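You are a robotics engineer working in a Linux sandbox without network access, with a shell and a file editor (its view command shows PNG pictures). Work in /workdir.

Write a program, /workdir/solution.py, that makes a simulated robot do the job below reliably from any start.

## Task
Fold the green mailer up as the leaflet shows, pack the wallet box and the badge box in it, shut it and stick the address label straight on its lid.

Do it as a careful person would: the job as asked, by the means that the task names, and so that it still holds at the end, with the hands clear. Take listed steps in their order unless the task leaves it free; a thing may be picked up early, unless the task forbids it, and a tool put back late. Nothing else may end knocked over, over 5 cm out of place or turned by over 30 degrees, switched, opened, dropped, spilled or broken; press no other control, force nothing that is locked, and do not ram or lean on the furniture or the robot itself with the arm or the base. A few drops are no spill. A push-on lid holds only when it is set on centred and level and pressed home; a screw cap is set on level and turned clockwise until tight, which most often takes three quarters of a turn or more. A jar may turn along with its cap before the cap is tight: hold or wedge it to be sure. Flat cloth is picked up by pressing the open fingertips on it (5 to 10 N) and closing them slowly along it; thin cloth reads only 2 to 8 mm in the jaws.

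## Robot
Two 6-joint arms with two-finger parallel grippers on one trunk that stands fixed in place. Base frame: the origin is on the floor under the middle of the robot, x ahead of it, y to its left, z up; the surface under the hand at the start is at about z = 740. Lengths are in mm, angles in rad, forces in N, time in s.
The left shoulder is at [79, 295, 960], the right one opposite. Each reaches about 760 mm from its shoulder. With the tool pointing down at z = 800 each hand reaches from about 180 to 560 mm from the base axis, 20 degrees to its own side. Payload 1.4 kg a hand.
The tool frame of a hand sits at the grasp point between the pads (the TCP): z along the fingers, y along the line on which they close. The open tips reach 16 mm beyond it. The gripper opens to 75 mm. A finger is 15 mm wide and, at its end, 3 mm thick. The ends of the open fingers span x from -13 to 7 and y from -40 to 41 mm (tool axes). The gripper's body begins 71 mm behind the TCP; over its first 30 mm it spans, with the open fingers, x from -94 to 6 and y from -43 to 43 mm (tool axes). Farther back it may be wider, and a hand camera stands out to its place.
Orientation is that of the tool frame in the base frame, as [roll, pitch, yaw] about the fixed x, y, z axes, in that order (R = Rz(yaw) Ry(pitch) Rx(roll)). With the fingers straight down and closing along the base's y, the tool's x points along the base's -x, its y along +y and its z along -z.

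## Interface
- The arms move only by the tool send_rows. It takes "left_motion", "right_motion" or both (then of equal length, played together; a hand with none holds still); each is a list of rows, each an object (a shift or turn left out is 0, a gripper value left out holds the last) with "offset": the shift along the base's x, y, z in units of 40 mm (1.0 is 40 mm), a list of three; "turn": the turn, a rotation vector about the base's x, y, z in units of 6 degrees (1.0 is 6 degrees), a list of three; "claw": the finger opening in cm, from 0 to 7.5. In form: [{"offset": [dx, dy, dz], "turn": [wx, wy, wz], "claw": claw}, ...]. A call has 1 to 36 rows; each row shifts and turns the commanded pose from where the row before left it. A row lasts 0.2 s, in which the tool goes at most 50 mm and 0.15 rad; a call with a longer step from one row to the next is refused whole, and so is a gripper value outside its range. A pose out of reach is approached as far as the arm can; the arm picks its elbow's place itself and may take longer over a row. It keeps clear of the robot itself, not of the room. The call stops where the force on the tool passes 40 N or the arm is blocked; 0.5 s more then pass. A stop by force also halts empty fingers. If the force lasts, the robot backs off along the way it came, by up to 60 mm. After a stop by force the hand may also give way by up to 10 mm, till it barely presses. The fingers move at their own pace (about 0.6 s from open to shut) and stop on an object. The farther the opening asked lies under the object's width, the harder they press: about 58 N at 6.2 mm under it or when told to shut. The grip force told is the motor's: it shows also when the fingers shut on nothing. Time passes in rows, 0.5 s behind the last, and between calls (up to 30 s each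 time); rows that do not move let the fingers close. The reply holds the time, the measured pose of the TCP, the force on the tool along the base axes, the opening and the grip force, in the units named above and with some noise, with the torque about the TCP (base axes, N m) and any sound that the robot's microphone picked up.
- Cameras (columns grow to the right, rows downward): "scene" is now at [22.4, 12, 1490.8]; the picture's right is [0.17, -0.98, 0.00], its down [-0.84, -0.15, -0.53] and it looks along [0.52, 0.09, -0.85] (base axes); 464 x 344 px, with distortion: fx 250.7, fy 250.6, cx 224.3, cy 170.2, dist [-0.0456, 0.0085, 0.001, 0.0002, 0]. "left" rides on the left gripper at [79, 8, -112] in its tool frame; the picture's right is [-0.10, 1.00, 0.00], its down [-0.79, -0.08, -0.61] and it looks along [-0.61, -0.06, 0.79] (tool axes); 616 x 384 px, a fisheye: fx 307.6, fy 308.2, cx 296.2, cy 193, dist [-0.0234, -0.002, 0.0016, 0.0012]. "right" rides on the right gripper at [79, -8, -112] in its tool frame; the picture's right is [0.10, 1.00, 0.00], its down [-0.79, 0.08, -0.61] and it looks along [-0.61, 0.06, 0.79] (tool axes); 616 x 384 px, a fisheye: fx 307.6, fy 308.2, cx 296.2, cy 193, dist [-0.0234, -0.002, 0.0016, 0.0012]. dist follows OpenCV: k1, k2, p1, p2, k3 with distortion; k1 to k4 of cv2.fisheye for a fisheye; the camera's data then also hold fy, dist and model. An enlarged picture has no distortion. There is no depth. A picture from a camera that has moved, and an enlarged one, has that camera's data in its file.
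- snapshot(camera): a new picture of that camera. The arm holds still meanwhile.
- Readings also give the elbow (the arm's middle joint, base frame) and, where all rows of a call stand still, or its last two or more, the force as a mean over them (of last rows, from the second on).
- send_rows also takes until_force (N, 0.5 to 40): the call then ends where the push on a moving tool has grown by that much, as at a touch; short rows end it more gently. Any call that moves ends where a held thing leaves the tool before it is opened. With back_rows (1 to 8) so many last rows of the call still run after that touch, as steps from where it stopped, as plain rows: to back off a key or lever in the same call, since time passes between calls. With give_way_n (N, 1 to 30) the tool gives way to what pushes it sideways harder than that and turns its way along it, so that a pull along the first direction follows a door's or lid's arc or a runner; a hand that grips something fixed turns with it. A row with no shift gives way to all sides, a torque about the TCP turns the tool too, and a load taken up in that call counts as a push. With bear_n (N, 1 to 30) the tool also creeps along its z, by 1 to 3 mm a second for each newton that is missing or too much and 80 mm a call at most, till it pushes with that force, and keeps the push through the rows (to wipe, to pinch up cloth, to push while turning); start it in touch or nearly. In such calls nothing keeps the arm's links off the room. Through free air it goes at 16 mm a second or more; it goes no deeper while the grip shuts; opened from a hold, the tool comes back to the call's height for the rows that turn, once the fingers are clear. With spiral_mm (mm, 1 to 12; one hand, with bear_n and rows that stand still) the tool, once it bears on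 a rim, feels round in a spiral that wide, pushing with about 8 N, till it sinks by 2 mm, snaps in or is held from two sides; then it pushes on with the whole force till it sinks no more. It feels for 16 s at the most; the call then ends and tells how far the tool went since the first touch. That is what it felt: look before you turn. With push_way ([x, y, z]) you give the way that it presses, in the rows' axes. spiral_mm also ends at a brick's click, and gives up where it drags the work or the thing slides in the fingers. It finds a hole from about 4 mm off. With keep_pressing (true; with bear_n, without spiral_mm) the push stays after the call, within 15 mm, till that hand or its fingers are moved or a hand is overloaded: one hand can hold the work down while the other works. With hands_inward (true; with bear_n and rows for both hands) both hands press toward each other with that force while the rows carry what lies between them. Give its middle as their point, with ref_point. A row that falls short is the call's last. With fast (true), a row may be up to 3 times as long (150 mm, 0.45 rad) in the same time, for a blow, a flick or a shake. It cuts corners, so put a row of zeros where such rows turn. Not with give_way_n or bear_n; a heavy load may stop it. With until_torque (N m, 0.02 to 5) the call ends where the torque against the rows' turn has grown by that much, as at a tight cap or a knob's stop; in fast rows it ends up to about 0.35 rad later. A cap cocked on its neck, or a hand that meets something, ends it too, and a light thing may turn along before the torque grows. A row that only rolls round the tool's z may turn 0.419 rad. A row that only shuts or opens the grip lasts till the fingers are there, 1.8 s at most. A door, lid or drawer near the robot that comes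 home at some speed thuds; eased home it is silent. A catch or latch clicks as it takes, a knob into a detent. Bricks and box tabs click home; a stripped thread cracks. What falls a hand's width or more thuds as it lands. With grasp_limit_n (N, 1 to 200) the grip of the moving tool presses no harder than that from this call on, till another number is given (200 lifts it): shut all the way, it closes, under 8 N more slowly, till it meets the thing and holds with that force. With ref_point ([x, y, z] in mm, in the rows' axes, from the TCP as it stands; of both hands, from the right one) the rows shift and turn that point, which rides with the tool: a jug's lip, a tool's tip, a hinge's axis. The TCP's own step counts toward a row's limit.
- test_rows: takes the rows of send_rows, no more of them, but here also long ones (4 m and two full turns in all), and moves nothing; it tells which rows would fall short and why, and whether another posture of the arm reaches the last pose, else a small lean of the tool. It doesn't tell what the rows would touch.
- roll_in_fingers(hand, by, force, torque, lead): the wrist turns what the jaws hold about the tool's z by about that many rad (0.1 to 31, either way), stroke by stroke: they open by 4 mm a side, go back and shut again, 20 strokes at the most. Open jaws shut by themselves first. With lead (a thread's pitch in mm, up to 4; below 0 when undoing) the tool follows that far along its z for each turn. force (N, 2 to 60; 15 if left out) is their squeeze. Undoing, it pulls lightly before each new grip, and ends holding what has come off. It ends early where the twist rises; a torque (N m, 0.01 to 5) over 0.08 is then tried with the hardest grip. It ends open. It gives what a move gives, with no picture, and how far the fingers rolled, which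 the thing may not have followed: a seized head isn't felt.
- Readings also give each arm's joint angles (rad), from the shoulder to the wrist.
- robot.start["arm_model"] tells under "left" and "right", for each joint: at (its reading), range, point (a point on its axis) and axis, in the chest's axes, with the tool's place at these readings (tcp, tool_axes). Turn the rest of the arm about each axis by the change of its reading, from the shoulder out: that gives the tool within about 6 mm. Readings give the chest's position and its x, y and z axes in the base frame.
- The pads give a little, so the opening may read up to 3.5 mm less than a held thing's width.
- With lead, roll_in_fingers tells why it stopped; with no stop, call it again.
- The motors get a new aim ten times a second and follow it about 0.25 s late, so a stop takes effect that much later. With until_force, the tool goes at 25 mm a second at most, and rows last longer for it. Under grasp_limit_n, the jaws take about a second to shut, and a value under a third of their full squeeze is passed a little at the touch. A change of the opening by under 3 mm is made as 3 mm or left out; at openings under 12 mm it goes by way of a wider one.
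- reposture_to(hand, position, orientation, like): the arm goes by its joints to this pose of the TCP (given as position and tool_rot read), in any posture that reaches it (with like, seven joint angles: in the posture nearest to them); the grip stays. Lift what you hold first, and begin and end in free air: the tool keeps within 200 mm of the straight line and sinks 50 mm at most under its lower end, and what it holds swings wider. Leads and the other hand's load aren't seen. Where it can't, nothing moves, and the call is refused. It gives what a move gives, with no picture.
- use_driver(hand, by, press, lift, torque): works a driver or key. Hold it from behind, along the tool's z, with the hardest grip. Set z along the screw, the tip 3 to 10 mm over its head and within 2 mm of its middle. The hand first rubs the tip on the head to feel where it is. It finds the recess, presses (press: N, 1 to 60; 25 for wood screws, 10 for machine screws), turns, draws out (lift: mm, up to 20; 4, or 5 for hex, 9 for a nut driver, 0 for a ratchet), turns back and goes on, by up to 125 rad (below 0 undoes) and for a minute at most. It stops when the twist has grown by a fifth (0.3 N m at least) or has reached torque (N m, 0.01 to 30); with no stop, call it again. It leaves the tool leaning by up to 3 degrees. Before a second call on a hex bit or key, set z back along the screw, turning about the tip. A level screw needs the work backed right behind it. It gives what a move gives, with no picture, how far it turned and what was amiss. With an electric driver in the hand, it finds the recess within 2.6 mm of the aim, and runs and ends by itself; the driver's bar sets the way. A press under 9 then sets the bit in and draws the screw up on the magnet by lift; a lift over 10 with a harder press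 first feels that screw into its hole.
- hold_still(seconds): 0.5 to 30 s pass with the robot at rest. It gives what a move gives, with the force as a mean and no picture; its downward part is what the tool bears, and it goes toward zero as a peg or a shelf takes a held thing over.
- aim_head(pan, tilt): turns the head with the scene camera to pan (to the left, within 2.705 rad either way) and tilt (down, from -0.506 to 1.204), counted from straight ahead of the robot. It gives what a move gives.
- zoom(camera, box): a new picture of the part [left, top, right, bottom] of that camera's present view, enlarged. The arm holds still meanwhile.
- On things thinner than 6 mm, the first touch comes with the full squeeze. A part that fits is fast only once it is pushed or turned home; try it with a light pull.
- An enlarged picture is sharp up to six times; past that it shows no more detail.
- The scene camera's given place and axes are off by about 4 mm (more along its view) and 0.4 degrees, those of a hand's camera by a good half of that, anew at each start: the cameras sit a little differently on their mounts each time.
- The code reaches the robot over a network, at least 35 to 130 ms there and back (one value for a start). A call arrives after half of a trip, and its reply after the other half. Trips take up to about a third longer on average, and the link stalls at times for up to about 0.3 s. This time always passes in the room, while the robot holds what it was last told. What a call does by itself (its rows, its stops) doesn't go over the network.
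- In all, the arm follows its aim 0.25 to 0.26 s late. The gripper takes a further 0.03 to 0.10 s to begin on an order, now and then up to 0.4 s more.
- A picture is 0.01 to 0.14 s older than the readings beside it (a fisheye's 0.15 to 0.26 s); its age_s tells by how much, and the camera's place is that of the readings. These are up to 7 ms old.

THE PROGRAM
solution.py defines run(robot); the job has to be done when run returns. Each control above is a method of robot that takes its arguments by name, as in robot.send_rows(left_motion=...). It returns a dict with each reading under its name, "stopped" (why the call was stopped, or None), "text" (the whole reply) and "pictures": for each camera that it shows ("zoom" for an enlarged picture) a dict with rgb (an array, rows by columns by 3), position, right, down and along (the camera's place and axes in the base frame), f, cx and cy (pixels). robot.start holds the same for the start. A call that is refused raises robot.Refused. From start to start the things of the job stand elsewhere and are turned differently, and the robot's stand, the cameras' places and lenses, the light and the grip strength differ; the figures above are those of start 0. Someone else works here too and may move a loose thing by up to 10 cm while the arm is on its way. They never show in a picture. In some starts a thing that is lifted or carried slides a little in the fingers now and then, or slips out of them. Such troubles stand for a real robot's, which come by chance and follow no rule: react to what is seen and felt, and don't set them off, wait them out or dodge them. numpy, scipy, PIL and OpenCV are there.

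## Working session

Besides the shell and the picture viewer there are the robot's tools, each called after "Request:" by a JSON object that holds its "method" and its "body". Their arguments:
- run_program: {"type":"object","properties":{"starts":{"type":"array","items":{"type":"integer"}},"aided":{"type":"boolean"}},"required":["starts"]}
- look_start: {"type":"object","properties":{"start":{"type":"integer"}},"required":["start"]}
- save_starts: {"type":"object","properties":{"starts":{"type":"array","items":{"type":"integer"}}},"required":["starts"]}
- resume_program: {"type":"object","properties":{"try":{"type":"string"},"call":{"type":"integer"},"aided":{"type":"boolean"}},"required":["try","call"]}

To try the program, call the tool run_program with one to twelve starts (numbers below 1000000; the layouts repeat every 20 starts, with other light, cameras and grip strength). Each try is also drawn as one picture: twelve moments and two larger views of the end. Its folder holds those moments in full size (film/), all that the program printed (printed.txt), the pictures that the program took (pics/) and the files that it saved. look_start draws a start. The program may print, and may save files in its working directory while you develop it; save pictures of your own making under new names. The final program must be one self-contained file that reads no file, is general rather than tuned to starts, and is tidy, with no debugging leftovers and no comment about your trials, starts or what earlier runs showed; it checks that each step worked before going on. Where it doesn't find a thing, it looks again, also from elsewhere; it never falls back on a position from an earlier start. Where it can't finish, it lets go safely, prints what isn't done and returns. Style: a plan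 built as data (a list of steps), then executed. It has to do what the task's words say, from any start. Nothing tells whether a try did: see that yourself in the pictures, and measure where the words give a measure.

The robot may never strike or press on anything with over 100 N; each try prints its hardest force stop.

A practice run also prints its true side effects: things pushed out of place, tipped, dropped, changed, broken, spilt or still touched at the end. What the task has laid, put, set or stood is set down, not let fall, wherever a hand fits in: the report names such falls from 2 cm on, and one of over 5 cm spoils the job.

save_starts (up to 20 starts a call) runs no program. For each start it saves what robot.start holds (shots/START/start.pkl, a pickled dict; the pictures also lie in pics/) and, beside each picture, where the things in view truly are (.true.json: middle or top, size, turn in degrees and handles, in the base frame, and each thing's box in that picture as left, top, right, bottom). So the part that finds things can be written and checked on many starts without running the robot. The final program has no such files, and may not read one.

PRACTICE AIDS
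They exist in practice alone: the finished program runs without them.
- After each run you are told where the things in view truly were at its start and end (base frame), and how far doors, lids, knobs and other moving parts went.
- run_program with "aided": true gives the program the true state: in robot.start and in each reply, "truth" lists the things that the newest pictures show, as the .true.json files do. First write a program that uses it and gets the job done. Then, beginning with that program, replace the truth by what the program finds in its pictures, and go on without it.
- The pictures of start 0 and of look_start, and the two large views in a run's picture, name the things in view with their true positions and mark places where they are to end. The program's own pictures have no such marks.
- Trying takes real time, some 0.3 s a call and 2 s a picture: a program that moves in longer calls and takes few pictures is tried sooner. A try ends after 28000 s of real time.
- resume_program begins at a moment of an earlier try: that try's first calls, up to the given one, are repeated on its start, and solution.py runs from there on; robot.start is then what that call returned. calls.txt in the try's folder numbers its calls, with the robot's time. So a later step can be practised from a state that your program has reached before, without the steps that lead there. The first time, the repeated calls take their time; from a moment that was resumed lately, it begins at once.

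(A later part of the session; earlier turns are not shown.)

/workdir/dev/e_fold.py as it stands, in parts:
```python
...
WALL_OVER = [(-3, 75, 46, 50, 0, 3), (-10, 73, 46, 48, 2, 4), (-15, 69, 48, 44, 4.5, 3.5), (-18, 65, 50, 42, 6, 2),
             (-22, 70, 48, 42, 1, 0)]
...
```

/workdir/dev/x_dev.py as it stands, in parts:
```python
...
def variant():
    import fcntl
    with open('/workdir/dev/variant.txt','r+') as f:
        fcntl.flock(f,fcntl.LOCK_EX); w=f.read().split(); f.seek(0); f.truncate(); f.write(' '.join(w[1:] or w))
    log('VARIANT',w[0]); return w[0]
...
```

```bash
cd /workdir; for r in 101_start212 102_start210 103_start202 104_start205; do echo "--- $r"; grep -v "^[0-9]* go \|^[0-9]* mv " runs/$r/log.txt | cut -c1-170; done
```

```text
--- 101_start212
CK 100_start212/266 0.5337602083032819
== 266 close the left side t921 cpu1
  DRAG to [410.  10.] -90
  need slide the mailer 1.31
  need slide the mailer 1.39
SEEN  [407.  20.] -92 [413.0, 20.0, 742.0] -92.0 fit 4
  DRAG to [410.  10.] -90
  need slide the mailer 1.34
  need slide the mailer 1.02
SEEN  [410.  12.] -90 [416.0, 12.0, 742.0] -90.0 fit 5
  need close the left side 0.76
T (10,76,46,50,0,1.5) in 8,79 w50.0 f1,1 79 6 36  71 65b
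T (-10,73,46,48,2,4) in -16,77 w46.9 f2,3 94 8 40  71 65b
T (-18,65,50,42,6,2) in -21,64 w41.5 f3,0 93 16 79  71 65b
T (-22,70,48,42,1,0) in -21,71 w41.3 f2,1 91 11 68  71 65b
  need stand the walls up 0.79
T  ears 71.1 65b w0 [416.0, 11.0, 741.0] [28. -3. 46.]
T  ears 71.1 65b w0 [416.0, 11.0, 741.0] [28. -2. 69.]
T  ears 71.1 65b w0 [416.0, 11.0, 741.0] [28. -3. 92.]
T  ears 71.1 65l w0 [416.0, 11.0, 741.0] [ 30.  -5. 115.]
T  ears 71.1 65l w0 [416.0, 11.0, 741.0] [ 30.  -5. 115.]
T  ears 71.1 65l w0 [416.0, 11.0, 741.0] [ 34.  -7. 111.]
T  ears 71.1 65l w0 [416.0, 11.0, 741.0] [ 37.  -9. 110.]
T  ears 71.1 64l w0 [416.0, 10.0, 741.0] [ 40. -14. 104.]
T  ears 71.1 64l w0 [416.0, 10.0, 741.0] [ 42. -17. 104.]
T  ears 71.1 65b w0 [416.0, 10.0, 741.0] [ 44. -19. 102.]
T  ears 71.1 65b w0 [417.0, 10.0, 741.0] [ 45. -21. 102.]
T  ears 71.1 65b w0 [417.0, 10.0, 741.0] [ 47. -24. 101.]
T  ears 71.1 65b w0 [417.0, 10.0, 741.0] [ 49. -27.  97.]
T  ears 71.1 65b w0 [417.0, 10.0, 741.0] [ 50. -27.  98.]
T  ears 71.1 65b w75 [417.0, 10.0, 741.0] [ 51. -31.  97.]
T  ears 71.1 65b w75 [417.0, 10.0, 741.0] [ 52. -33.  95.]
T  ears 71.1 65b w75 [417.0, 10.0, 741.0] [ 52. -33.  96.]
T  ears 71.1 65b w75 [417.0, 10.0, 741.0] [ 54. -36.  94.]
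T  ears 71.1 65b w75 [417.0, 10.0, 742.0] [ 53. -37.  95.]
T  ears 71.1 65b w75 [417.0, 10.0, 741.0] [ 54. -37.  95.]
T  ears 71.1 65b w75 [417.0, 10.0, 741.0] [ 52. -39.  94.]
T  ears 71.1 65b w75 [417.0, 10.0, 741.0] [ 53. -38.  95.]
T  ears 71.1 65b w75 [417.0, 10.0, 741.0] [ 53. -39.  95.]
T  ears 71.1 65b w75 [417.0, 10.0, 741.0] [ 52. -39.  94.]
T  ears 71.1 65b w75 [417.0, 10.0, 741.0] [ 52. -38.  95.]
T  ears 71.1 65b w75 [417.0, 10.0, 741.0] [ 52. -37.  96.]
T  ears 71.1 65b w75 [417.0, 10.0, 741.0] [ 53. -36.  95.]
T  ears 71.1 65b w75 [417.0, 10.0, 741.0] [ 52. -35.  95.]
T  ears 71.1 65b w75 [417.0, 9.0, 741.0] [ 53. -34.  95.]
T  ears 71.1 65b w75 [417.0, 9.0, 741.0] [ 53. -32.  95.]
T  ears 71.1 65b w75 [417.0, 9.0, 741.0] [ 53. -29.  95.]
T  ears 71.1 65b w75 [417.0, 9.0, 741.0] [ 54. -27.  94.]
T  ears 71.1 64l w75 [417.0, 9.0, 741.0] [ 54. -24.  95.]
T  ears 71.1 64l w75 [417.0, 9.0, 741.0] [ 56. -21.  93.]
T  ears 71.1 64l w75 [417.0, 9.0, 741.0] [ 57. -18.  93.]
T  ears 71.1 64l w75 [417.0, 9.0, 741.0] [ 58. -15.  92.]
T  ears 71.1 64l w75 [417.0, 9.0, 741.0] [ 60. -10.  93.]
T  ears 71.1 64l w75 [417.0, 9.0, 741.0] [ 62. -10.  89.]
T  ears 71.1 64l w75 [417.0, 9.0, 741.0] [64. -6. 88.]
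T  ears 71.1 64l w75 [417.0, 9.0, 741.0] [67. -2. 87.]
T  ears 71.1 65r w75 [417.0, 9.0, 741.0] [69.  3. 87.]
T  ears 71.1 65r w75 [417.0, 9.0, 741.0] [69.  3. 87.]
T  ears 71.1 62r w75 [417.0, 9.0, 742.0] [74. -0. 63.]
T  ears 71.1 63r w74 [417.0, 9.0, 741.0] [74. -2. 60.]
T  ears 71.1 82l w35 [417.0, 9.0, 741.0] [72. -2. 53.]
T  ears 71.1 88l w21 [417.0, 9.0, 741.0] [73. -2. 48.]
T (-21,62,55,39,3,2) in -21,66 w38.3 f2,2 90 11 81  ? 88l
T (-22,48,55,41,22,1) in -21,47 w39.8 f20,3 90 23 103  ? 87l
T (-8.5,14,0,0,3,0) in -14,17 w11.8 f7,0 91 47 127 tab -11.0,5.8 92 87r
T (-21,62,55,39,3,2) in -19,55 w39.1 f0,2 81 31 91  92 87r
T (-22,48,55,41,22,1) in -21,43 w40.9 f20,4 83 28 104  92 87r
T (-8.5,14,0,0,3,0) in -12,15 w9.6 f6,0 91 52 125 tab -8.1,5.2 92 87r
T (-21,62,55,39,3,2) in -17,54 w39.5 f0,1 79 31 94  92 88r
T (-22,48,55,41,22,1) in -21,44 w42.2 f20,3 83 27 104  92 87r
T (-8.5,14,0,0,3,0) in -12,14 w9.0 f6,0 91 54 124 tab -7.2,5.0 92 87r
T (-21,62,55,39,3,2) in -18,54 w38.9 f-0,1 80 34 91  ? 88l
T (-22,48,55,41,22,1) in -20,44 w40.7 f20,5 83 32 100  92 88r
T (8,105,50,58,0,0) in 8,105 w57.8 f-0,0 83 34 95  ? 87l
SEEN FW=78? BW=78? LOW=53 LWT=17(30) LIW=86(73) RBE=77? [410.  10.] -88 [415.0, 10.0, 741.0] -88.0 fit 10,7
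PRINT STOPPED ENOUGH
--- 102_start210
CK 100_start210/300 0.874450690784616
== 300 close the left side t997 cpu1
  DRAG to [410.  10.] -90
  need slide the mailer 1.1
  need slide the mailer 1.2
SEEN  [410.  11.] -88 [403.0, 12.0, 742.0] -88.0 fit 4
  need close the left side 0.62
T (10,76,46,50,0,1.5) in 5,78 w49.7 f1,1 57 11 81  77 65b
T (-10,73,46,48,2,4) in -20,80 w46.9 f1,2 79 8 74  77 65b
T (-18,65,50,42,6,2) in -21,58 w41.4 f2,-0 82 11 107  77 65b
T (-22,70,48,42,1,0) in -20,61 w41.2 f-1,-1 81 9 103  77 65b
  need stand the walls up 0.85
T  ears 77.3 65b w0 [403.0, 12.0, 741.0] [46. -2. 44.]
T  ears 77.3 65b w0 [403.0, 12.0, 741.0] [58.  3. 61.]
T  ears 77.3 65r w0 [403.0, 11.0, 741.0] [73.  4. 80.]
T  ears 77.3 65l w0 [403.0, 11.0, 741.0] [89.  6. 96.]
T  ears 77.3 65l w0 [404.0, 11.0, 741.0] [89.  6. 96.]
T  ears 77.3 65l w0 [404.0, 11.0, 741.0] [88.  3. 94.]
T  ears 77.3 66r w0 [404.0, 11.0, 741.0] [90. -0. 93.]
T  ears 77.3 66r w0 [404.0, 11.0, 741.0] [92. -3. 92.]
T  ears 77.3 66r w0 [404.0, 11.0, 741.0] [91. -5. 92.]
T  ears 77.3 66r w0 [404.0, 10.0, 741.0] [92. -8. 90.]
T  ears 77.3 66r w0 [404.0, 10.0, 741.0] [ 92. -12.  90.]
T  ears 77.3 66r w0 [404.0, 10.0, 741.0] [ 93. -13.  90.]
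T  ears 77.3 66r w0 [404.0, 10.0, 741.0] [ 92. -18.  88.]
T  ears 77.3 65r w0 [404.0, 10.0, 741.0] [ 92. -21.  86.]
T  ears 77.3 65r w75 [404.0, 10.0, 741.0] [ 91. -23.  86.]
T  ears 77.3 65l w75 [404.0, 10.0, 741.0] [ 89. -25.  87.]
T  ears 77.3 65l w75 [404.0, 9.0, 741.0] [ 88. -29.  86.]
T  ears 77.3 65l w75 [404.0, 9.0, 741.0] [ 87. -30.  85.]
T  ears 77.3 65l w75 [404.0, 9.0, 741.0] [ 87. -33.  84.]
T  ears 77.3 65l w75 [404.0, 9.0, 741.0] [ 85. -34.  85.]
T  ears 77.3 65l w75 [404.0, 9.0, 741.0] [ 85. -34.  86.]
T  ears 77.3 65l w75 [405.0, 9.0, 741.0] [ 82. -36.  85.]
T  ears 77.3 65l w75 [405.0, 9.0, 741.0] [ 80. -36.  86.]
T  ears 77.3 65l w75 [405.0, 8.0, 741.0] [ 80. -35.  86.]
T  ears 77.3 65l w75 [405.0, 8.0, 741.0] [ 78. -37.  86.]
T  ears 77.3 65l w75 [405.0, 8.0, 741.0] [ 77. -35.  88.]
T  ears 77.3 65b w75 [405.0, 8.0, 741.0] [ 74. -34.  88.]
T  ears 77.3 65b w75 [405.0, 8.0, 741.0] [ 74. -33.  89.]
T  ears 77.3 65b w75 [405.0, 8.0, 741.0] [ 74. -31.  88.]
T  ears 77.3 65b w75 [405.0, 8.0, 741.0] [ 73. -29.  89.]
T  ears 77.3 65b w75 [405.0, 8.0, 741.0] [ 70. -28.  89.]
T  ears 77.3 65b w75 [405.0, 7.0, 741.0] [ 69. -26.  90.]
T  ears 77.3 65l w75 [405.0, 7.0, 741.0] [ 67. -25.  89.]
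T  ears 77.3 65l w75 [405.0, 7.0, 741.0] [ 67. -22.  90.]
T  ears 77.3 65l w75 [405.0, 7.0, 741.0] [ 65. -20.  89.]
T  ears 77.3 65l w75 [405.0, 7.0, 741.0] [ 65. -16.  89.]
T  ears 77.3 65l w75 [405.0, 7.0, 741.0] [ 64. -13.  90.]
T  ears 77.3 65l w75 [405.0, 7.0, 741.0] [66. -9. 90.]
T  ears 77.3 65l w75 [405.0, 7.0, 741.0] [67. -7. 88.]
T  ears 77.3 65l w75 [405.0, 7.0, 741.0] [68. -5. 87.]
T  ears 77.3 65l w75 [405.0, 6.0, 741.0] [68. -0. 88.]
T  ears 77.3 65l w75 [405.0, 6.0, 741.0] [69.  3. 86.]
T  ears 77.3 65b w75 [406.0, 6.0, 741.0] [70.  6. 83.]
T  ears 77.3 65b w75 [406.0, 6.0, 741.0] [70.  6. 83.]
T  ears 77.3 57r w75 [406.0, 6.0, 742.0] [74.  9. 63.]
T  ears 77.3 50b w75 [406.0, 6.0, 742.0] [76. 15. 58.]
T  ears 77.3 54b w46 [406.0, 6.0, 742.0] [72. 24. 58.]
T  ears 77.3 91l w21 [408.0, 4.0, 741.0] [73.  6. 50.]
   ! 370 ['stopped in row 7 (left hand): the held thing left the tool; the commanded pose is now the measured one']
T (-21,62,55,39,3,2) in -21,63 w38.6 f3,3 74 6 108  ? 83b
T (-22,48,55,41,22,1) in -23,54 w40.2 f24,7 78 0 113  ? 83b
   ! 374 ['stopped in row 4 (left hand): the held thing left the tool; the commanded pose is now the measured one']
T (-8.5,14,0,0,3,0) in -5,10 w0.0 f2,1 -0 8 155  89 77b
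T (-21,62,55,39,3,2) in -20,49 w39.1 f-1,1 -0 2 121  89 77b
T (-22,48,55,41,22,1) in -18,34 w39.2 f18,4 -0 2 156  90 77b
T (-8.5,14,0,0,3,0) in -15,10 w0.0 f2,-0 -0 15 155  90 77b
T (-21,62,55,39,3,2) in -19,50 w38.5 f0,2 -0 6 115  90 77b
T (-22,48,55,41,22,1) in -19,34 w39.0 f17,3 -0 12 155  91 77b
T (-8.5,14,0,0,3,0) in -12,9 w0.0 f2,-0 -0 18 154  91 77b
T (-21,62,55,39,3,2) in -18,52 w38.2 f1,3 -1 4 110  92 77b
   ! 388 ['stopped in row 9 (left hand): the force on the tool passed its limit at 40 N (the readings are from after the stop); the commanded pose is now the measured one
PRINT Trying to close the left side: a move was stopped in row 9 (left hand): the force on the tool passed its limit at 40 N (the readings are from after the stop); the c
SEEN FW=84? LOW=3? LWT=51(6) LIW=45(84) RFE=63 RBE=64 [412. -40.] -83 [405.0, -39.0, 741.0] -82.0 fit 27,5
PRINT STOPPED ENOUGH
--- 103_start202
CK 100_start202/354 0.6741657386773957
== 354 close the left side t1195 cpu1
  DRAG to [410.  10.] -90
  need slide the mailer 1.23
  need slide the mailer 1.2
SEEN  [409.   4.] -92 [408.0, 2.0, 742.0] -92.0 fit 6
  need close the left side 0.79
T (10,76,46,50,0,1.5) in 8,80 w50.3 f1,2 80 6 33  76 65b
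T (-10,73,46,48,2,4) in -17,76 w47.6 f2,2 93 10 40  76 65b
T (-18,65,50,42,6,2) in -20,64 w41.7 f4,2 92 15 71  76 65b
T (-22,70,48,42,1,0) in -20,70 w41.7 f3,2 91 10 63  76 65b
  need stand the walls up 0.71
T  ears 76.1 65b w0 [408.0, 2.0, 741.0] [30.  1. 49.]
T  ears 76.1 65b w0 [408.0, 2.0, 741.0] [29.  1. 71.]
T  ears 76.1 65b w0 [408.0, 1.0, 741.0] [29.  1. 94.]
T  ears 76.1 65l w0 [408.0, 1.0, 741.0] [ 30.  -2. 115.]
T  ears 76.1 65l w0 [408.0, 1.0, 741.0] [ 31.  -1. 116.]
T  ears 76.1 65l w0 [408.0, 1.0, 741.0] [ 37.  -2. 110.]
T  ears 76.1 64l w0 [408.0, 0.0, 741.0] [ 40.  -6. 109.]
T  ears 76.1 65l w0 [409.0, 0.0, 741.0] [ 42.  -8. 108.]
T  ears 76.1 65l w0 [409.0, 0.0, 741.0] [ 43. -11. 107.]
T  ears 76.1 65l w0 [409.0, 0.0, 741.0] [ 46. -15. 106.]
T  ears 76.1 65b w0 [409.0, 0.0, 741.0] [ 48. -17. 104.]
T  ears 76.1 65b w0 [409.0, 0.0, 741.0] [ 50. -19. 103.]
T  ears 76.1 65b w0 [409.0, 0.0, 741.0] [ 49. -23. 102.]
T  ears 76.1 65b w0 [409.0, 0.0, 741.0] [ 52. -23. 101.]
T  ears 76.1 65b w75 [409.0, 0.0, 741.0] [ 53. -24. 101.]
T  ears 76.1 65b w75 [409.0, 0.0, 741.0] [ 52. -27. 100.]
T  ears 76.1 65b w75 [409.0, 0.0, 741.0] [ 54. -27.  99.]
T  ears 76.1 65b w75 [409.0, -1.0, 741.0] [ 55. -30.  97.]
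T  ears 76.1 65b w75 [409.0, -1.0, 741.0] [ 55. -32.  97.]
T  ears 76.1 65b w75 [409.0, -1.0, 741.0] [ 56. -31.  98.]
T  ears 76.1 65b w75 [409.0, -1.0, 741.0] [ 55. -33.  97.]
T  ears 76.1 65b w75 [409.0, -1.0, 741.0] [ 55. -33.  98.]
T  ears 76.1 65b w75 [409.0, -1.0, 741.0] [ 54. -34.  97.]
T  ears 76.1 65b w75 [409.0, -1.0, 741.0] [ 54. -33.  97.]
T  ears 76.1 65b w75 [409.0, -1.0, 741.0] [ 54. -33.  98.]
T  ears 76.1 65b w75 [409.0, -1.0, 741.0] [ 53. -33.  97.]
T  ears 76.1 65b w75 [409.0, -1.0, 741.0] [ 53. -33.  95.]
T  ears 76.1 65b w75 [409.0, -1.0, 741.0] [ 53. -30.  97.]
T  ears 76.1 65b w75 [409.0, -1.0, 741.0] [ 53. -29.  96.]
T  ears 76.1 65b w75 [409.0, -1.0, 741.0] [ 53. -27.  96.]
T  ears 76.1 65b w75 [409.0, -1.0, 741.0] [ 55. -25.  97.]
T  ears 76.1 64l w75 [409.0, -1.0, 741.0] [ 55. -21.  96.]
T  ears 76.1 64l w75 [409.0, -2.0, 741.0] [ 55. -19.  96.]
T  ears 76.1 64l w75 [409.0, -2.0, 741.0] [ 55. -17.  96.]
T  ears 76.1 64l w75 [409.0, -2.0, 741.0] [ 56. -15.  94.]
T  ears 76.1 64l w75 [409.0, -2.0, 741.0] [ 57. -11.  94.]
T  ears 76.1 64l w75 [409.0, -2.0, 741.0] [59. -9. 93.]
T  ears 76.1 64l w75 [409.0, -2.0, 741.0] [63. -5. 92.]
T  ears 76.1 64l w75 [409.0, -2.0, 741.0] [64. -3. 90.]
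T  ears 76.1 64l w75 [409.0, -2.0, 741.0] [66. -0. 89.]
T  ears 76.1 65r w75 [409.0, -2.0, 741.0] [70.  3. 88.]
T  ears 76.1 64r w75 [409.0, -2.0, 741.0] [71.  6. 87.]
T  ears 76.1 64r w75 [409.0, -2.0, 741.0] [71.  6. 87.]
T  ears 76.1 60r w75 [410.0, -2.0, 742.0] [71.  3. 64.]
T  ears 76.1 57r w75 [410.0, -2.0, 742.0] [74.  6. 61.]
T  ears 76.1 77l w42 [410.0, -2.0, 741.0] [70.  2. 56.]
T  ears 76.1 90l w21 [410.0, -2.0, 741.0] [72.  2. 49.]
T (-21,62,55,39,3,2) in -21,67 w39.4 f2,2 90 10 70  ? 90l
T (-22,48,55,41,22,1) in -18,39 w40.6 f18,2 85 11 120  ? 90l
   ! 427 ['stopped in row 12 (left hand): the held thing left the tool; the commanded pose is now the measured one']
T (-8.5,14,0,0,3,0) in -11,16 w9.4 f7,1 91 52 125 tab -8.1,5.1 86 89r
T (-21,62,55,39,3,2) in -20,52 w38.6 f-0,1 89 30 90  86 87r
T (-22,48,55,41,22,1) in -21,41 w40.6 f19,4 87 63 85  86 87r
T (-8.5,14,0,0,3,0) in -9,13 w8.6 f5,0 90 59 121 tab -6.4,4.5 86 87r
T (-21,62,55,39,3,2) in -20,51 w38.6 f-0,2 87 42 82  86 87r
T (-22,48,55,41,22,1) in -20,40 w41.0 f19,5 85 59 77  86 87r
   ! 438 ['stopped in row 2 (left hand): the held thing left the tool; the commanded pose is now the measured one']
T (-8.5,14,0,0,3,0) in -17,5 w9.0 f2,0 90 60 120 tab -6.3,4.4 86 88b
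T (-21,62,55,39,3,2) in -22,51 w39.0 f-1,1 78 36 88  ? 92b
T (-22,48,55,41,22,1) in -22,40 w40.6 f18,1 81 21 105  ? 92b
T (8,105,50,58,0,0) in 13,92 w58.5 f-2,0 78 37 87  90 92b
SEEN FW=83? BW=77? F=13? LFE=29(81) LOW=48 LWT=59(37) LIW=60(78) RFE=64 RBE=67 [414. -12.] -93 [413.0, -13.0, 741.0] -94.0 fit 10,11
PRINT STOPPED ENOUGH
--- 104_start205
CK 100_start205/354 0.4878315177510244
== 354 close the right side t1246 cpu1
  DRAG to [395. 110.] -75
SEEN  [398. 107.] -75 [399.0, 108.0, 742.0] -75.0 fit 6
  need close the right side 0.48
  need push the right ears in 0.55
T (10,76,46,50,0,1.5) in 8,78 w50.1 f1,1 53 12 77  ? 90l
T (-10,73,46,48,2,4) in -20,83 w47.3 f2,3 79 8 64  ? 90r
T (-18,65,50,42,6,2) in -18,52 w41.7 f2,1 79 11 112  ? 90l
T (-22,70,48,42,1,0) in -19,57 w41.7 f-1,-2 76 9 106  ? 90l
T (-21,62,55,39,3,2) in -16,56 w38.1 f2,4 83 6 109  ? 90l
T (-22,48,55,41,22,1) in -19,43 w39.8 f17,5 85 10 121  ? 90l
T (-8.5,14,0,0,3,0) in -9,16 w9.0 f6,1 91 54 124 tab -7.5,5.0 ? 90l
T (-21,62,55,39,3,2) in -21,53 w38.6 f0,1 90 30 92  ? 90l
T (-22,48,55,41,22,1) in -19,43 w40.3 f17,5 87 60 87  ? 90l
T (-8.5,14,0,0,3,0) in -8,13 w8.4 f5,0 90 61 118 tab -6.4,4.2 ? 89l
T (-21,62,55,39,3,2) in -20,51 w38.9 f0,1 88 44 82  ? 89l
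T (-22,48,55,41,22,1) in -19,42 w40.6 f16,5 84 58 75  ? 89l
   ! 383 ['stopped in row 3 (right hand): the held thing left the tool; the commanded pose is now the measured one']
T (-8.5,14,0,0,3,0) in -12,7 w9.0 f2,0 90 60 120 tab -6.4,4.4 ? 89l
   ! 386 ['stopped in row 6 (right hand): the held thing left the tool; the commanded pose is now the measured one']
T (-21,62,55,39,3,2) in -18,53 w38.1 f2,3 75 27 94  ? 90l
T (-22,48,55,41,22,1) in -23,46 w42.8 f18,3 81 22 102  ? 90l
T (8,105,50,58,0,0) in 9,99 w58.0 f-1,-1 52 34 78  ? 90l
SEEN RFE=81? ROW=53? RWT=39? RIW=74? [397. 115.] -73 [397.0, 116.0, 741.0] -73.0 fit 7,7
PRINT STOPPED ENOUGH
```

```bash
cd /workdir; for r in 101_start212 102_start210 103_start202 104_start205 105_start206 106_start215 107_start218 108_start211; do echo $r $(stat -c '%y' runs/$r/log.txt | cut -c12-19) $(stat -c '%y' runs/$r/film.png | cut -c12-19) $(ls -tr runs/$r/*.pkl | head -1 | xargs stat -c '%y' | cut -c12-19); done; for r in 105_start206 106_start215 107_start218 108_start211; do echo "--- $r"; grep  "^==\|^SEEN\|^LID\|PRINT\|DRAG\|  !" runs/$r/log.txt | cut -c1-150; done
```

```text
101_start212 12:31:58 00:00:00 12:25:38
102_start210 12:55:56 00:00:00 12:50:26
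103_start202 13:24:12 00:00:00 13:18:22
104_start205 13:52:56 00:00:00 13:48:08
105_start206 14:28:56 00:00:00 14:16:25
106_start215 15:04:30 00:00:00 14:53:28
107_start218 15:56:50 00:00:00 15:39:48
108_start211 16:32:42 00:00:00 16:20:38
--- 105_start206
== 375 fold the flap t1387 cpu1
SEEN F=72 LW=-1 [416.  48.] -76 [422.0, 48.0, 742.0] -76.0 fit 12,12
== 393 fold the left wing t0 cpu5
SEEN LW=88 [417.  48.] -75 [423.0, 49.0, 741.0] -76.0 fit 15,16
== 413 fold the right wing t0 cpu10
  DRAG to [410.  10.] -90
SEEN  [418.  10.] -89 [425.0, 11.0, 741.0] -90.0 fit 14
SEEN L=15? F=58? RW=26? [421.  27.] -88 [427.0, 28.0, 741.0] -88.0 fit 17,18
== 439 fold the flap t0 cpu17
SEEN F=73? [439.  12.] -89 [445.0, 13.0, 741.0] -89.0 fit 19,19
== 455 fold the right wing t0 cpu20
SEEN F=63? [437.  10.] -101 [443.0, 11.0, 741.0] -101.0 fit 15,15
== 477 fold the right wing t0 cpu29
SEEN L=11? RW=90 [437.  10.] -101 [443.0, 11.0, 741.0] -101.0 fit 15,15
== 497 bend the lid down t0 cpu39
SEEN L=72? [434.  10.] -101 [443.0, 10.0, 741.0] -101.0 fit 24,32
LID L=53(50) [434.  10.] -101 [443.0, 10.0, 741.0] -101.0 fit 17,36
== 514 tuck the flap in t1868 cpu48
   ! 521 ['stopped in row 1 (right hand): the held thing left the tool; the commanded pose is now the measured one']
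SEEN L=80? F=95? [438.   7.] -101 [446.0, 8.0, 741.0] -101.0 fit 22,23
LID L=90 [438.   7.] -101 [446.0, 8.0, 741.0] -101.0 fit 12,12
== 541 press the lid home t1948 cpu58
SEEN F=90? [438.   7.] -101 [446.0, 8.0, 741.0] -101.0 fit 22,22
LID F=95(88) [438.   7.] -101 [446.0, 8.0, 741.0] -101.0 fit 11,11
PRINT STOPPED STOP
--- 106_start215
== 380 fold the flap t1399 cpu1
SEEN F=21 [386. 107.] -82 [389.0, 107.0, 742.0] -82.0 fit 11,11
== 406 fold the flap t0 cpu5
SEEN F=80 [388. 106.] -83 [390.0, 106.0, 741.0] -83.0 fit 14,14
== 426 fold the left wing t0 cpu8
SEEN LW=90 [388. 107.] -83 [391.0, 107.0, 741.0] -83.0 fit 13,14
== 444 fold the right wing t0 cpu12
  DRAG to [365.  30.] -75
SEEN  [364.  33.] -73 [367.0, 33.0, 741.0] -73.0 fit 16
SEEN RW=86? [364.  33.] -74 [367.0, 33.0, 741.0] -74.0 fit 13,13
== 477 bend the lid down t0 cpu19
SEEN L=57? RW=89? [362.  33.] -74 [367.0, 33.0, 741.0] -74.0 fit 25,32
LID L=53(49) [362.  33.] -74 [367.0, 33.0, 741.0] -74.0 fit 34,32,21,21
== 501 tuck the flap in t1777 cpu34
SEEN L=57? [363.  34.] -74 [368.0, 34.0, 741.0] -74.0 fit 23,22
LID L=90 F=95(88) [363.  34.] -74 [368.0, 34.0, 741.0] -74.0 fit 19,20
== 534 press the lid home t1856 cpu43
SEEN F=90? [363.  34.] -74 [368.0, 34.0, 741.0] -74.0 fit 23,23
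LID F=95(88) [363.  34.] -74 [368.0, 34.0, 741.0] -74.0 fit 16,16
PRINT STOPPED STOP
--- 107_start218
== 426 fold the flap t1532 cpu2
SEEN F=72 LW=-1 [395. 102.] -81 [393.0, 105.0, 742.0] -81.0 fit 11,11
== 445 fold the left wing t0 cpu5
SEEN LW=89 [395. 103.] -81 [393.0, 105.0, 741.0] -81.0 fit 12,12
== 465 fold the right wing t0 cpu9
SEEN RW=91? [396. 103.] -82 [394.0, 105.0, 741.0] -81.0 fit 14,14
== 486 bend the lid down t0 cpu13
SEEN L=63(50) [394. 102.] -82 [394.0, 104.0, 741.0] -81.0 fit 25,34
LID L=57(50) [394. 102.] -82 [394.0, 104.0, 741.0] -81.0 fit 34,31,30,28
== 507 tuck the flap in t1808 cpu27
   ! 514 ['stopped in row 1 (right hand): the held thing left the tool; the commanded pose is now the measured one']
SEEN L=80(53) F=95(60) [398. 103.] -81 [398.0, 105.0, 741.0] -81.0 fit 25,26
LID L=45(53) F=80(60) [398. 103.] -81 [398.0, 105.0, 741.0] -81.0 fit 43,43,18,21
== 544 tuck the flap in t1912 cpu41
SEEN L=80(53) F=95(60) [401. 102.] -80 [401.0, 104.0, 741.0] -80.0 fit 27,35
LID L=46(53) F=80(60) [401. 102.] -80 [401.0, 104.0, 741.0] -80.0 fit 38,38,21,22
== 582 tuck the flap in t2016 cpu56
   ! 589 ['stopped in row 1 (right hand): the held thing left the tool; the commanded pose is now the measured one']
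SEEN L=78(91) [405. 102.] -80 [404.0, 105.0, 741.0] -79.0 fit 22,22
LID L=90 F=95(88) [405. 102.] -80 [404.0, 105.0, 741.0] -79.0 fit 15,15
== 611 press the lid home t2100 cpu65
SEEN F=90 [404. 102.] -79 [404.0, 105.0, 741.0] -79.0 fit 22,22
LID F=95(88) [404. 102.] -79 [404.0, 105.0, 741.0] -79.0 fit 20,20
PRINT STOPPED STOP
--- 108_start211
== 364 fold the flap t1369 cpu1
SEEN F=13? LW=1 [403.   3.] -91 [395.0, 2.0, 742.0] -91.0 fit 9,9
== 387 fold the flap t0 cpu5
SEEN F=77? [403.   2.] -91 [395.0, 1.0, 741.0] -91.0 fit 11,12
== 406 fold the left wing t0 cpu8
SEEN LW=88 [403.   2.] -91 [396.0, 1.0, 741.0] -91.0 fit 13,13
== 425 fold the right wing t0 cpu13
SEEN RW=87 [404.   2.] -92 [396.0, 1.0, 741.0] -92.0 fit 13,13
== 443 bend the lid down t0 cpu16
SEEN L=66? [402.   1.] -92 [396.0, 0.0, 741.0] -92.0 fit 20,32
LID L=50(46) [402.   1.] -92 [396.0, 0.0, 741.0] -92.0 fit 25,35
== 463 tuck the flap in t1699 cpu25
SEEN L=80? F=95? [403.  -0.] -92 [397.0, -1.0, 741.0] -92.0 fit 18,18
LID L=90 [403.  -0.] -92 [397.0, -1.0, 741.0] -92.0 fit 21,21
== 499 press the lid home t1793 cpu35
SEEN F=90? [403.  -0.] -92 [397.0, -1.0, 741.0] -92.0 fit 19,19
LID F=95(88) [403.  -0.] -92 [397.0, -1.0, 741.0] -92.0 fit 20,21
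PRINT STOPPED STOP
```

```bash
cd /workdir
cat tools/cs.py; python3 tools/cs.py 099 100; grep -A8 "^WALL_UNDER" dev_bak_ctx13/e_fold.py
```

```text
# close-side stats: python3 tools/cs.py 099 100
import sys,re,glob
for r in sys.argv[1:]:
  for f in sorted(glob.glob(f'/workdir/runs/{r}_start*/log.txt')):
    st={}; cur=None; rows=[]; seen=set()
    for l in open(f):
        if not l.startswith('SEEN'):
            for k,v in re.findall(r'\b([A-Z]+)=(-?\d+)',l): st[k]=int(v)
        if l.startswith('=='):
            m=re.search(r'close the (\w+)',l); cur=None
            if m and m[1] not in seen: seen.add(m[1]); S=m[1][0].upper(); cur=dict(s=S,go=[],click=None,pre=st.get(S+'IW'),n=l.split()[1]); rows.append(cur)
        if cur is None: continue
        if 'click' in l and cur['click'] is None: cur['click']=len(cur['go'])
        m=re.match(r'(\d+) go (\w) (\S+) m(\S+) f(\S+) w(\d+)',l)
        if m: cur['go'].append(f"{m[3]:>11} m{m[4]:<7} w{m[6]} O{st.get(S+'OW')} T{st.get(S+'WT')} I{st.get(S+'IW')}")
    for c in rows: print(f.split('_start')[1][:3],c['s'],c['n'],'I0=%s'%c['pre'],'|',' | '.join(c['go'][:2]),'| click',c['click'])
100 L 314 I0=16 |   -73,-8,57 m7,-2,1  w58 O94 T42 I40 |  -74,-13,33 m1,3,0   w41 O88 T70 I56 | click None
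101 L 299 I0=10 |    -75,2,57 m9,-2,1  w58 O94 T50 I28 |    -76,2,34 m3,-2,-1 w40 O90 T87 I37 | click 3
101 R 407 I0=14 |   76,-10,55 m-9,0,4  w58 O90 T49 I33 |   74,-16,27 m-1,6,6  w40 O88 T98 I29 | click 3
103 L 265 I0=12 |    -74,4,54 m8,-4,4  w57 O94 T54 I31 |   -74,-3,30 m1,3,3   w40 O89 T98 I31 | click 4
103 R 347 I0=16 |     76,1,52 m-10,-1,6 w60 O90 T48 I39 |    78,-1,23 m-5,1,10 w42 O88 T98 I31 | click 2
107 L 277 I0=15 |  -74,-10,55 m8,0,3   w58 O94 T52 I36 |  -73,-14,31 m0,4,2   w41 O89 T97 I35 | click None
108 L 256 I0=15 |    -74,3,55 m8,-3,4  w58 O94 T48 I37 |   -73,-3,32 m0,3,1   w40 O89 T98 I32 | click 3
108 R 313 I0=17 |     74,4,55 m-7,-4,3 w58 O90 T38 I46 |     76,0,26 m-3,0,7  w41 O88 T98 I32 | click 3
118 L 282 I0=19 |    -75,1,56 m8,-1,2  w58 O94 T37 I47 |    -75,0,31 m2,0,2   w41 O88 T97 I36 | click 2
118 R 367 I0=3 |   79,-25,40 m-12,15,19 w58 O0 T-1 I3 |   71,-22,23 m2,12,9  w41 O0 T-1 I3 | click None
202 L 354 I0=19 |   -73,-9,59 m6,-1,-1 w58 O93 T19 I55 |  -74,-12,28 m2,2,4   w41 O90 T24 I102 | click None
205 L 279 I0=19 |   -72,-7,57 m6,-3,1  w58 O94 T29 I53 |  -76,-11,29 m3,1,4   w43 O88 T91 I48 | click 2
205 R 354 I0=26 |    70,-5,58 m-4,-5,0 w58 O90 T13 I69 |   74,-10,31 m-1,0,2  w41 O90 T13 I113 | click None
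206 L 242 I0=14 |   -73,-7,59 m7,-3,0  w57 O93 T43 I36 |  -74,-13,30 m2,3,3   w40 O88 T97 I32 | click 2
206 R 325 I0=19 |    74,-8,58 m-7,-2,1 w60 O90 T35 I48 |   77,-12,28 m-4,2,5  w40 O86 T84 I45 | click 2
210 L 300 I0=28 |    -70,2,56 m4,-2,3  w57 O90 T13 I80 |   -73,-7,34 m1,7,-1  w42 O93 T14 I110 | click None
211 L 258 I0=19 |   -74,-9,55 m8,-1,3  w58 O94 T32 I48 |  -74,-13,28 m1,3,5   w41 O88 T90 I46 | click 2
211 R 317 I0=13 |    76,-7,55 m-10,-3,3 w58 O90 T43 I42 |   76,-12,27 m-4,2,5  w41 O87 T93 I35 | click 3
212 L 266 I0=13 |  -72,-10,56 m5,0,2   w58 O96 T35 I43 |  -74,-15,31 m1,5,2   w40 O89 T64 I61 | click None
213 L 325 I0=13 |  -76,-11,55 m10,1,3  w58 O94 T49 I33 |  -74,-11,31 m1,1,2   w41 O88 T96 I31 | click 3
213 R 391 I0=20 |    75,-9,55 m-8,-1,3 w58 O90 T33 I53 |    77,-8,27 m-4,-2,5 w41 O87 T90 I39 | click 3
214 L 272 I0=13 |   -72,-8,58 m6,-2,0  w58 O95 T36 I41 |  -75,-10,28 m2,0,4   w43 O88 T97 I31 | click 2
214 R 342 I0=14 |    74,-6,56 m-8,-4,3 w57 O90 T47 I38 |   76,-13,26 m-4,3,7  w41 O88 T98 I30 | click 3
215 L 272 I0=16 |    -75,3,56 m8,-3,2  w60 O94 T37 I40 |    -77,1,30 m4,-1,3  w40 O90 T76 I50 | click 4
215 R 329 I0=15 |   76,-10,53 m-9,0,5  w58 O90 T55 I36 |   72,-13,27 m0,3,6   w42 O88 T98 I30 | click 2
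216 L 263 I0=15 |   -74,-9,54 m8,-1,5  w59 O96 T46 I37 |  -74,-11,31 m1,1,1   w40 O89 T93 I38 | click 3
216 R 328 I0=19 |    75,-9,53 m-9,-1,5 w58 O90 T44 I46 |   75,-11,25 m-3,1,8  w42 O88 T98 I30 | click 3
217 L 357 I0=16 |    -75,3,56 m8,-3,2  w60 O93 T43 I41 |   -74,-2,33 m1,2,0   w41 O88 T88 I42 | click 2
217 R 426 I0=19 |   76,-10,55 m-10,0,3 w58 O90 T45 I43 |   76,-12,29 m-3,2,3  w41 O88 T98 I32 | click 2
218 L 314 I0=16 |   -72,-7,57 m6,-3,1  w58 O93 T43 I38 |  -75,-10,33 m2,0,0   w41 O89 T73 I55 | click 2
218 R 380 I0=20 |   75,-10,54 m-9,0,4  w60 O90 T41 I50 |   75,-11,27 m-2,1,6  w45 O85 T78 I52 | click 2
WALL_UNDER = [(140, 16, 50, 0, 0, 0), (127, 7, 50, 0, 0, 0), (108, 7, 50, 0, 0, 0), (104, 20, 50, 0, 0, 0),
              (97, 39, 50, 0, 0, 0), (77, 66, 48, 20, 0, 0), (43, 87, 46, 52, 0, 0), (0, 93, 44, 72, 0, 0),
              (-35, 82, 37, 64, 1, 0), (-42, 70, 29, 58, 3, 0)]
WALL_BEHIND = [(28, 100, 55, 60, 0, 0), (21, 77, 55, 60, 0, 0), (-6, 82, 55, 60, 0, 1), (-20, 88, 55, 60, 0, 1),
               (-33, 88, 55, 60, 0, 2), (-34, 74, 48, 52, 1, 2)]
# The flat of the finger folds the wall's top as far as it goes; its spring then drives the tab down into the slot.
WALL_IRON = [(-30, 70, 45, 46, 1, 2), (-21, 62, 55, 39, 1, 2), (-21, 56, 55, 39, 6, 2), (-21, 50, 55, 39, 18, 2),
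             (-22, 48, 55, 41, 22, 1)]
WALL_DOWN = [(-28, 52, 35, 37, 2, 2), (-33, 40, 10, 35, 2, 1), (-33, 28, 0, 35, 3, 0), (-22, 22, 0, 24, 2, 0),
```

```bash
cd /workdir; grep -l "^T (" runs/*/log.txt | tr '\n' ' '; echo; grep -h "^T (0,93\|^T (-35,82\|^T (43,87\|^T (-42,70" runs/*/log.txt | head -40; ls runs | sed 's/_.*//' | uniq | tail -50 | tr '\n' ' '
```

```text
runs/092_start5/log.txt runs/093_start5/log.txt runs/094_start5/log.txt runs/095_start5/log.txt runs/096_start5/log.txt runs/097_start5/log.txt runs/098_start5/log.txt runs/101_start212/log.txt runs/102_start210/log.txt runs/103_start202/log.txt runs/104_start205/log.txt 
T (-42,70,29,58,3,0) in -35,65 w58.2 f2,1 94 40 49  76 72
T (-42,70,29,58,3,0) in -33,65 w59.8 f3,1 90 55 31  ? ?
T (-42,70,29,58,3,0) in -35,67 w58.2 f3,1 93 35 51  76 72b
059 060 061 062 063 064 065 066 067 068 069 070 071 072 073 074 075 076 077 078 079 080 081 082 083 084 085 086 087 088 089 090 091 092 093 094 095 096 097 098 099 100 101 102 103 104 105 106 107 108 
```

```bash
cd /workdir; for r in 06[0-4]* 05[5-9]*; do :; done; for f in runs/06[0-4]_*/log.txt; do echo "-- $f"; grep "LWT\|RWT" $f | cut -c1-150 | head -22; done 2>/dev/null | head -90
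```

```text
-- runs/060_start14/log.txt
253 run l -72,-17,42 m0,0,0 f0,0,0 w41 FW=86 LBE=89 LFE=89 LIW=39 LLW=0 LOW=90 LWT=93 M=[416,4,741]-91 RBE=90 RFE=77 ROW=0 t0
254 run l -71,-18,42 m0,1,0 f0,0,0 w55 LIW=35 LOW=89 LWT=89
255 run l -73,-22,65 m2,5,2 f0,0,1 w55 LIW=33 LWT=75 RWT=-0
256 run l -75,-21,98 m3,4,4 f0,0,1 w55 BW=91 LWT=73
257 let_g r 76,-3,46 m-9,1,26 f4,-2,7 w26 LBE=88 LFE=80 LLW=-0 LOW=51 LWT=58 M=[416,3,750]-91 RBE=85 RFE=74 ROW=6 t6
SEEN FW=82 BW=78? F=5(0) LFE=79? LBE=74? LOW=41? LWT=42? LIW=30? RFE=84(61) RBE=73(64) [ 421. -101.] -104 [421.0, -96.0, 741.0] -103.0 11s
-- runs/061_start14/log.txt
239 run l -74,-13,66 m-3,3,0 f0,-1,0 w21 LBE=90 LFE=90 LIW=29 LLW=0 LOW=90 LWT=37 M=[414,5,741]-92 RBE=87 RFE=76 RWT=-0 t0
240 run l -76,-13,63 m-1,3,-1 f3,1,-8 w18 LIW=32 LWT=45 RBE=88 RFE=77
241 run l -76,-13,55 m-1,3,2 f3,0,-10 w16 LIW=35 LWT=80
243 run l -72,-13,49 m-1,3,1 f1,1,-4 w23 LIW=33 LWT=91
244 run l -66,-12,37 m-1,2,0 f0,0,-2 w34 FW=84 LBE=89 LIW=39 LWT=92
245 run l -69,-11,31 m-2,1,-3 f0,1,-2 w26 LFE=89 LIW=57 LWT=93
246 run l -73,-11,29 m-3,1,-4 f0,1,-2 w20 LIW=69 LWT=92 ROW=1
247 run l -73,-10,29 m-6,0,-5 f0,1,-1 w18 LIW=77 LOW=89 LWT=86
248 run l -73,-11,29 m-1,1,-5 f0,1,-3 w18 LIW=79 LOW=90 LWT=84
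  shot top FW=84.1 LBE=89.8 LFE=89.8 LIW=79.8 LOW=90.3 LWT=84.5 RBE=88.6 RFE=77.4 ROW=1.4 RWT=-0.5 M=[414.0, 5.0, 741.0] -92.0 t0
BW~91.4 FW=84.1 LBE=89.8 LFE=89.8 LIW=79.8 LOW=90.3 LWT=84.5 RBE=88.6 RFE=77.4 ROW=1.4 RWT=-0.5 M=[414.0, 5.0, 741.0] -92.0 t0
252 run l -72,-11,29 m-1,1,0 f0,0,0 w17 LFE=90 LIW=82 LWT=82 M=[414,5,742]-92
253 run l -69,-10,31 m-4,0,-2 f0,0,0 w24 LFE=89 LIW=73 LOW=88 LWT=81 ROW=0
254 run l -69,-10,32 m-4,0,-2 f0,0,0 w50 LFE=88 LIW=62 LOW=86 LWT=77 M=[414,5,741]-92
-- runs/062_start14/log.txt
-- runs/063_start14/log.txt
-- runs/064_start14/log.txt
260 run l -89,-19,86 m-1,-1,8 f-1,-2,5 w35 LBE=89 LFE=89 LIW=104 LLW=0 LOW=90 LWT=74 M=[415,12,742]-92 RBE=80 RFE=69 ROW=0 RWT=-0 t0
262 clear l -83,-36,105 m-5,3,8 f-1,-1,4 w50 LWT=75 RIW=0
SEEN FW=83 BW=86 F=4(0) LFE=81? LBE=78? LOW=89? LWT=79? LIW=100? RFE=83(61) RBE=73(64) [ 402. -106.] -98 [402.0, -101.0, 741.0] -98.0 10s
271 run l -61,-1,66 m-1,1,-1 f0,0,0 w0 LBE=89 LFE=89 LIW=101 LLW=0 LOW=89 LWT=78
272 run l -62,1,66 m-1,-1,0 f1,0,-3 w0 BW=88 FW=88 LIW=98 LWT=80
273 run l -62,1,65 m-1,-1,1 f1,0,-6 w0 LIW=96 LWT=83
274 run l -62,1,63 m0,-1,3 f0,0,-10 w0 LIW=86 LWT=92
277 run l -59,-3,67 m0,0,0 f0,0,0 w0 LOW=89 LWT=93
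```

```bash
cd /workdir; for f in runs/099_start*/log.txt runs/100_start*/log.txt; do awk -v f=$(echo $f | sed 's/.*start//; s/\/.*//') '/^== /{n=($0 ~ /close the left side/)? n+1 : n; on=(n==1 && $0 ~ /close the left/)} on&&/ bear_ /{print f, $0; getline; print "      ", $0}' $f | cut -c1-190; done; grep -n "ear\"" -A3 dev/b_blank.py dev/c_model.py | head -30
```

```text
100 333 bear_ r 75,0,45 m-1,8,7 f0,0,-12 w21 LBE=89 LFE=92 LIW=39 LLW=-3 LOW=90 LWT=48 M=[451,49,741]-87 RBE=85 RFE=73
       334 go l -74,-13,33 m1,3,0 f3,2,-21 w41 LIW=56 LOW=88 LWT=70
101 349 bear_ r 104,-11,3 m-30,19,49 f2,-1,-3 w24 LBE=89 LFE=89 LIW=24 LOW=90 LWT=58 M=[376,105,741]-87 RBE=78 RFE=64 RIW=0
       350 go l -76,2,34 m3,-2,-1 f5,2,-18 w40 LIW=37 LWT=87 M=[375,104,741]-87 RBE=76
103 287 bear_ r 76,-2,43 m-9,10,10 f-3,2,-13 w22 LBE=89 LFE=89 LIW=28 LLW=-4 LOW=90 LWT=61 M=[413,11,741]-87 RBE=81 RFE=75 RLW=0
       288 go l -74,-3,30 m1,3,3 f3,2,-19 w40 LIW=31 LOW=89 LWT=98 M=[414,11,741]-87 RFE=76
107 299 bear_ r 81,-5,44 m-7,13,7 f-1,1,-13 w21 LBE=89 LFE=89 LIW=33 LLW=-1 LOW=90 LWT=58 M=[405,2,741]-94 RBE=86 RFE=78 RLW=1
       300 go l -73,-14,31 m0,4,2 f2,1,-20 w41 FW=91 LIW=35 LOW=89 LWT=97 M=[405,1,741]-94 RBE=79 RFE=79
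108 276 bear_ r 73,-3,45 m-6,11,8 f-1,2,-13 w23 LBE=89 LFE=89 LIW=35 LLW=-3 LOW=90 LWT=56 M=[410,2,741]-91 RBE=82 RFE=78 RLW=1 RWT=0
       277 go l -73,-3,32 m0,3,1 f2,0,-20 w40 LIW=32 LLW=5 LOW=89 LWT=98 M=[410,1,741]-91 RBE=83 RFE=75
118 304 bear_ r 72,0,50 m-5,8,3 f-2,1,-14 w21 LBE=89 LFE=89 LIW=46 LLW=-5 LOW=90 LWT=42 M=[402,-5,741]-92 RBE=86 RLW=0
       305 go l -75,0,31 m2,0,2 f2,0,-19 w41 LIW=36 LOW=88 LWT=97 M=[402,-6,741]-92 RBE=87
202 376 bear_ r 71,9,55 m-4,-1,-2 f-1,0,-14 w21 LBE=103 LFE=93 LIW=60 LLW=-4 LOW=91 LWT=21 M=[412,4,741]-91 RBE=92
       377 go l -74,-12,28 m2,2,4 f1,1,-18 w41 LBE=89 LFE=89 LIW=102 LOW=90 LWT=24 M=[414,2,741]-90 RBE=95
205 301 bear_ r 71,-1,45 m-3,9,8 f-2,2,-13 w22 LBE=89 LFE=89 LIW=54 LLW=-4 LOW=90 LWT=35 M=[411,12,741]-90 RBE=87
       302 go l -76,-11,29 m3,1,4 f2,2,-19 w43 LIW=48 LOW=88 LWT=91 RBE=88
206 277 bear_ r 74,0,48 m-7,8,5 f-2,2,-14 w21 LBE=89 LFE=89 LIW=35 LLW=-4 LOW=90 LWT=49 M=[416,12,741]-90 RBE=82
       278 go l -74,-13,30 m2,3,3 f3,2,-19 w40 LIW=32 LOW=88 LWT=97 RBE=83
210 320 bear_ r 71,37,58 m-4,-29,-5 f1,-4,-12 w28 BW=51 LFE=89 LIW=83 LWT=11 M=[402,11,742]-88 RBE=84
       321 go l -73,-7,34 m1,7,-1 f6,3,-22 w42 BW=56 FW=76 LBE=96 LFE=107 LIW=110 LOW=93 LWT=14 M=[402,11,741]-87
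211 280 bear_ r 71,0,49 m-4,8,4 f-1,1,-14 w23 LBE=89 LFE=89 LIW=47 LLW=-3 LOW=90 LWT=38 M=[400,0,741]-92 RBE=90
       281 go l -74,-13,28 m1,3,5 f2,1,-20 w41 LIW=46 LOW=88 LWT=90 M=[400,-1,741]-92 RBE=92
212 295 bear_ r 72,2,48 m-4,6,4 f-2,2,-13 w21 LBE=89 LFE=92 LLW=-5 LOW=90 LWT=44 M=[417,10,741]-89 RBE=91
       296 go l -74,-15,31 m1,5,2 f5,3,-21 w40 LFE=95 LIW=61 LOW=89 LWT=64 RBE=92
213 358 bear_ r 72,1,49 m-5,7,4 f-1,0,-13 w21 LBE=89 LFE=89 LIW=29 LLW=-4 LOW=90 LWT=57 M=[405,5,741]-92 RBE=87 RLW=-9
       359 go l -74,-11,31 m1,1,2 f1,0,-19 w41 LIW=31 LLW=-3 LOW=88 LWT=96 RBE=88
214 308 bear_ r 75,-2,46 m-8,10,7 f-2,2,-14 w21 LBE=89 LFE=89 LIW=40 LLW=-3 LOW=90 LWT=45 M=[405,11,741]-90 RBE=83 RFE=81
       309 go l -75,-10,28 m2,0,4 f1,0,-17 w43 LIW=31 LOW=88 LWT=97 RBE=84 RFE=80
215 291 bear_ r 72,-7,48 m-5,15,5 f-3,3,-14 w22 LBE=90 LFE=89 LIW=39 LOW=90 LWT=44 M=[413,1,741]-90 RFE=81
       292 go l -77,1,30 m4,-1,3 f3,1,-19 w40 LBE=89 LIW=50 LWT=76 RFE=85
216 271 bear_ r 73,-3,46 m-6,11,7 f-3,3,-14 w21 LBE=89 LFE=89 LIW=34 LOW=90 LWT=56 M=[399,-21,741]-92 RFE=84 ROW=0
       272 go l -74,-11,31 m1,1,1 f4,2,-20 w40 FW=91 LIW=38 LOW=89 LWT=93 RFE=85
217 392 bear_ r 68,-2,52 m-1,10,1 f-2,1,-14 w21 LBE=89 LFE=89 LIW=40 LLW=-3 LOW=90 LWT=49 M=[402,8,741]-88 RBE=88 RFE=74 RWT=0
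       393 go l -74,-2,33 m1,2,0 f2,0,-20 w41 LIW=42 LOW=88 LWT=88 M=[403,7,741]-88 RBE=89
218 350 bear_ r 72,1,50 m-4,7,2 f-1,1,-14 w21 LBE=89 LFE=89 LIW=37 LLW=-5 LOW=90 LWT=49 M=[408,13,741]-90 RBE=88
       351 go l -75,-10,33 m2,0,0 f4,1,-21 w41 LIW=55 LOW=89 LWT=73 M=[408,12,741]-90 RBE=89
dev/c_model.py:19:        "front ear": ("front wall", [(x, -y) for x, y in ear[::-1]], (79.8, -80)),
dev/c_model.py:20:        "back ear": ("back wall", ear, (79.8, 80)),
dev/c_model.py-21-        "outer wall": ("base", box(83.1, 142.3, -52.7, 52.7), (83.1, 0)),
dev/c_model.py-22-        "wall top": ("outer wall", box(142.3, 149.1, -50, 50), (142.3, 0)),
dev/c_model.py-23-        "inner wall": ("wall top", [(149.1, -48.5), (206, -45.7), (206, 45.7), (149.1, 48.5)], (149.1, 0)),
```

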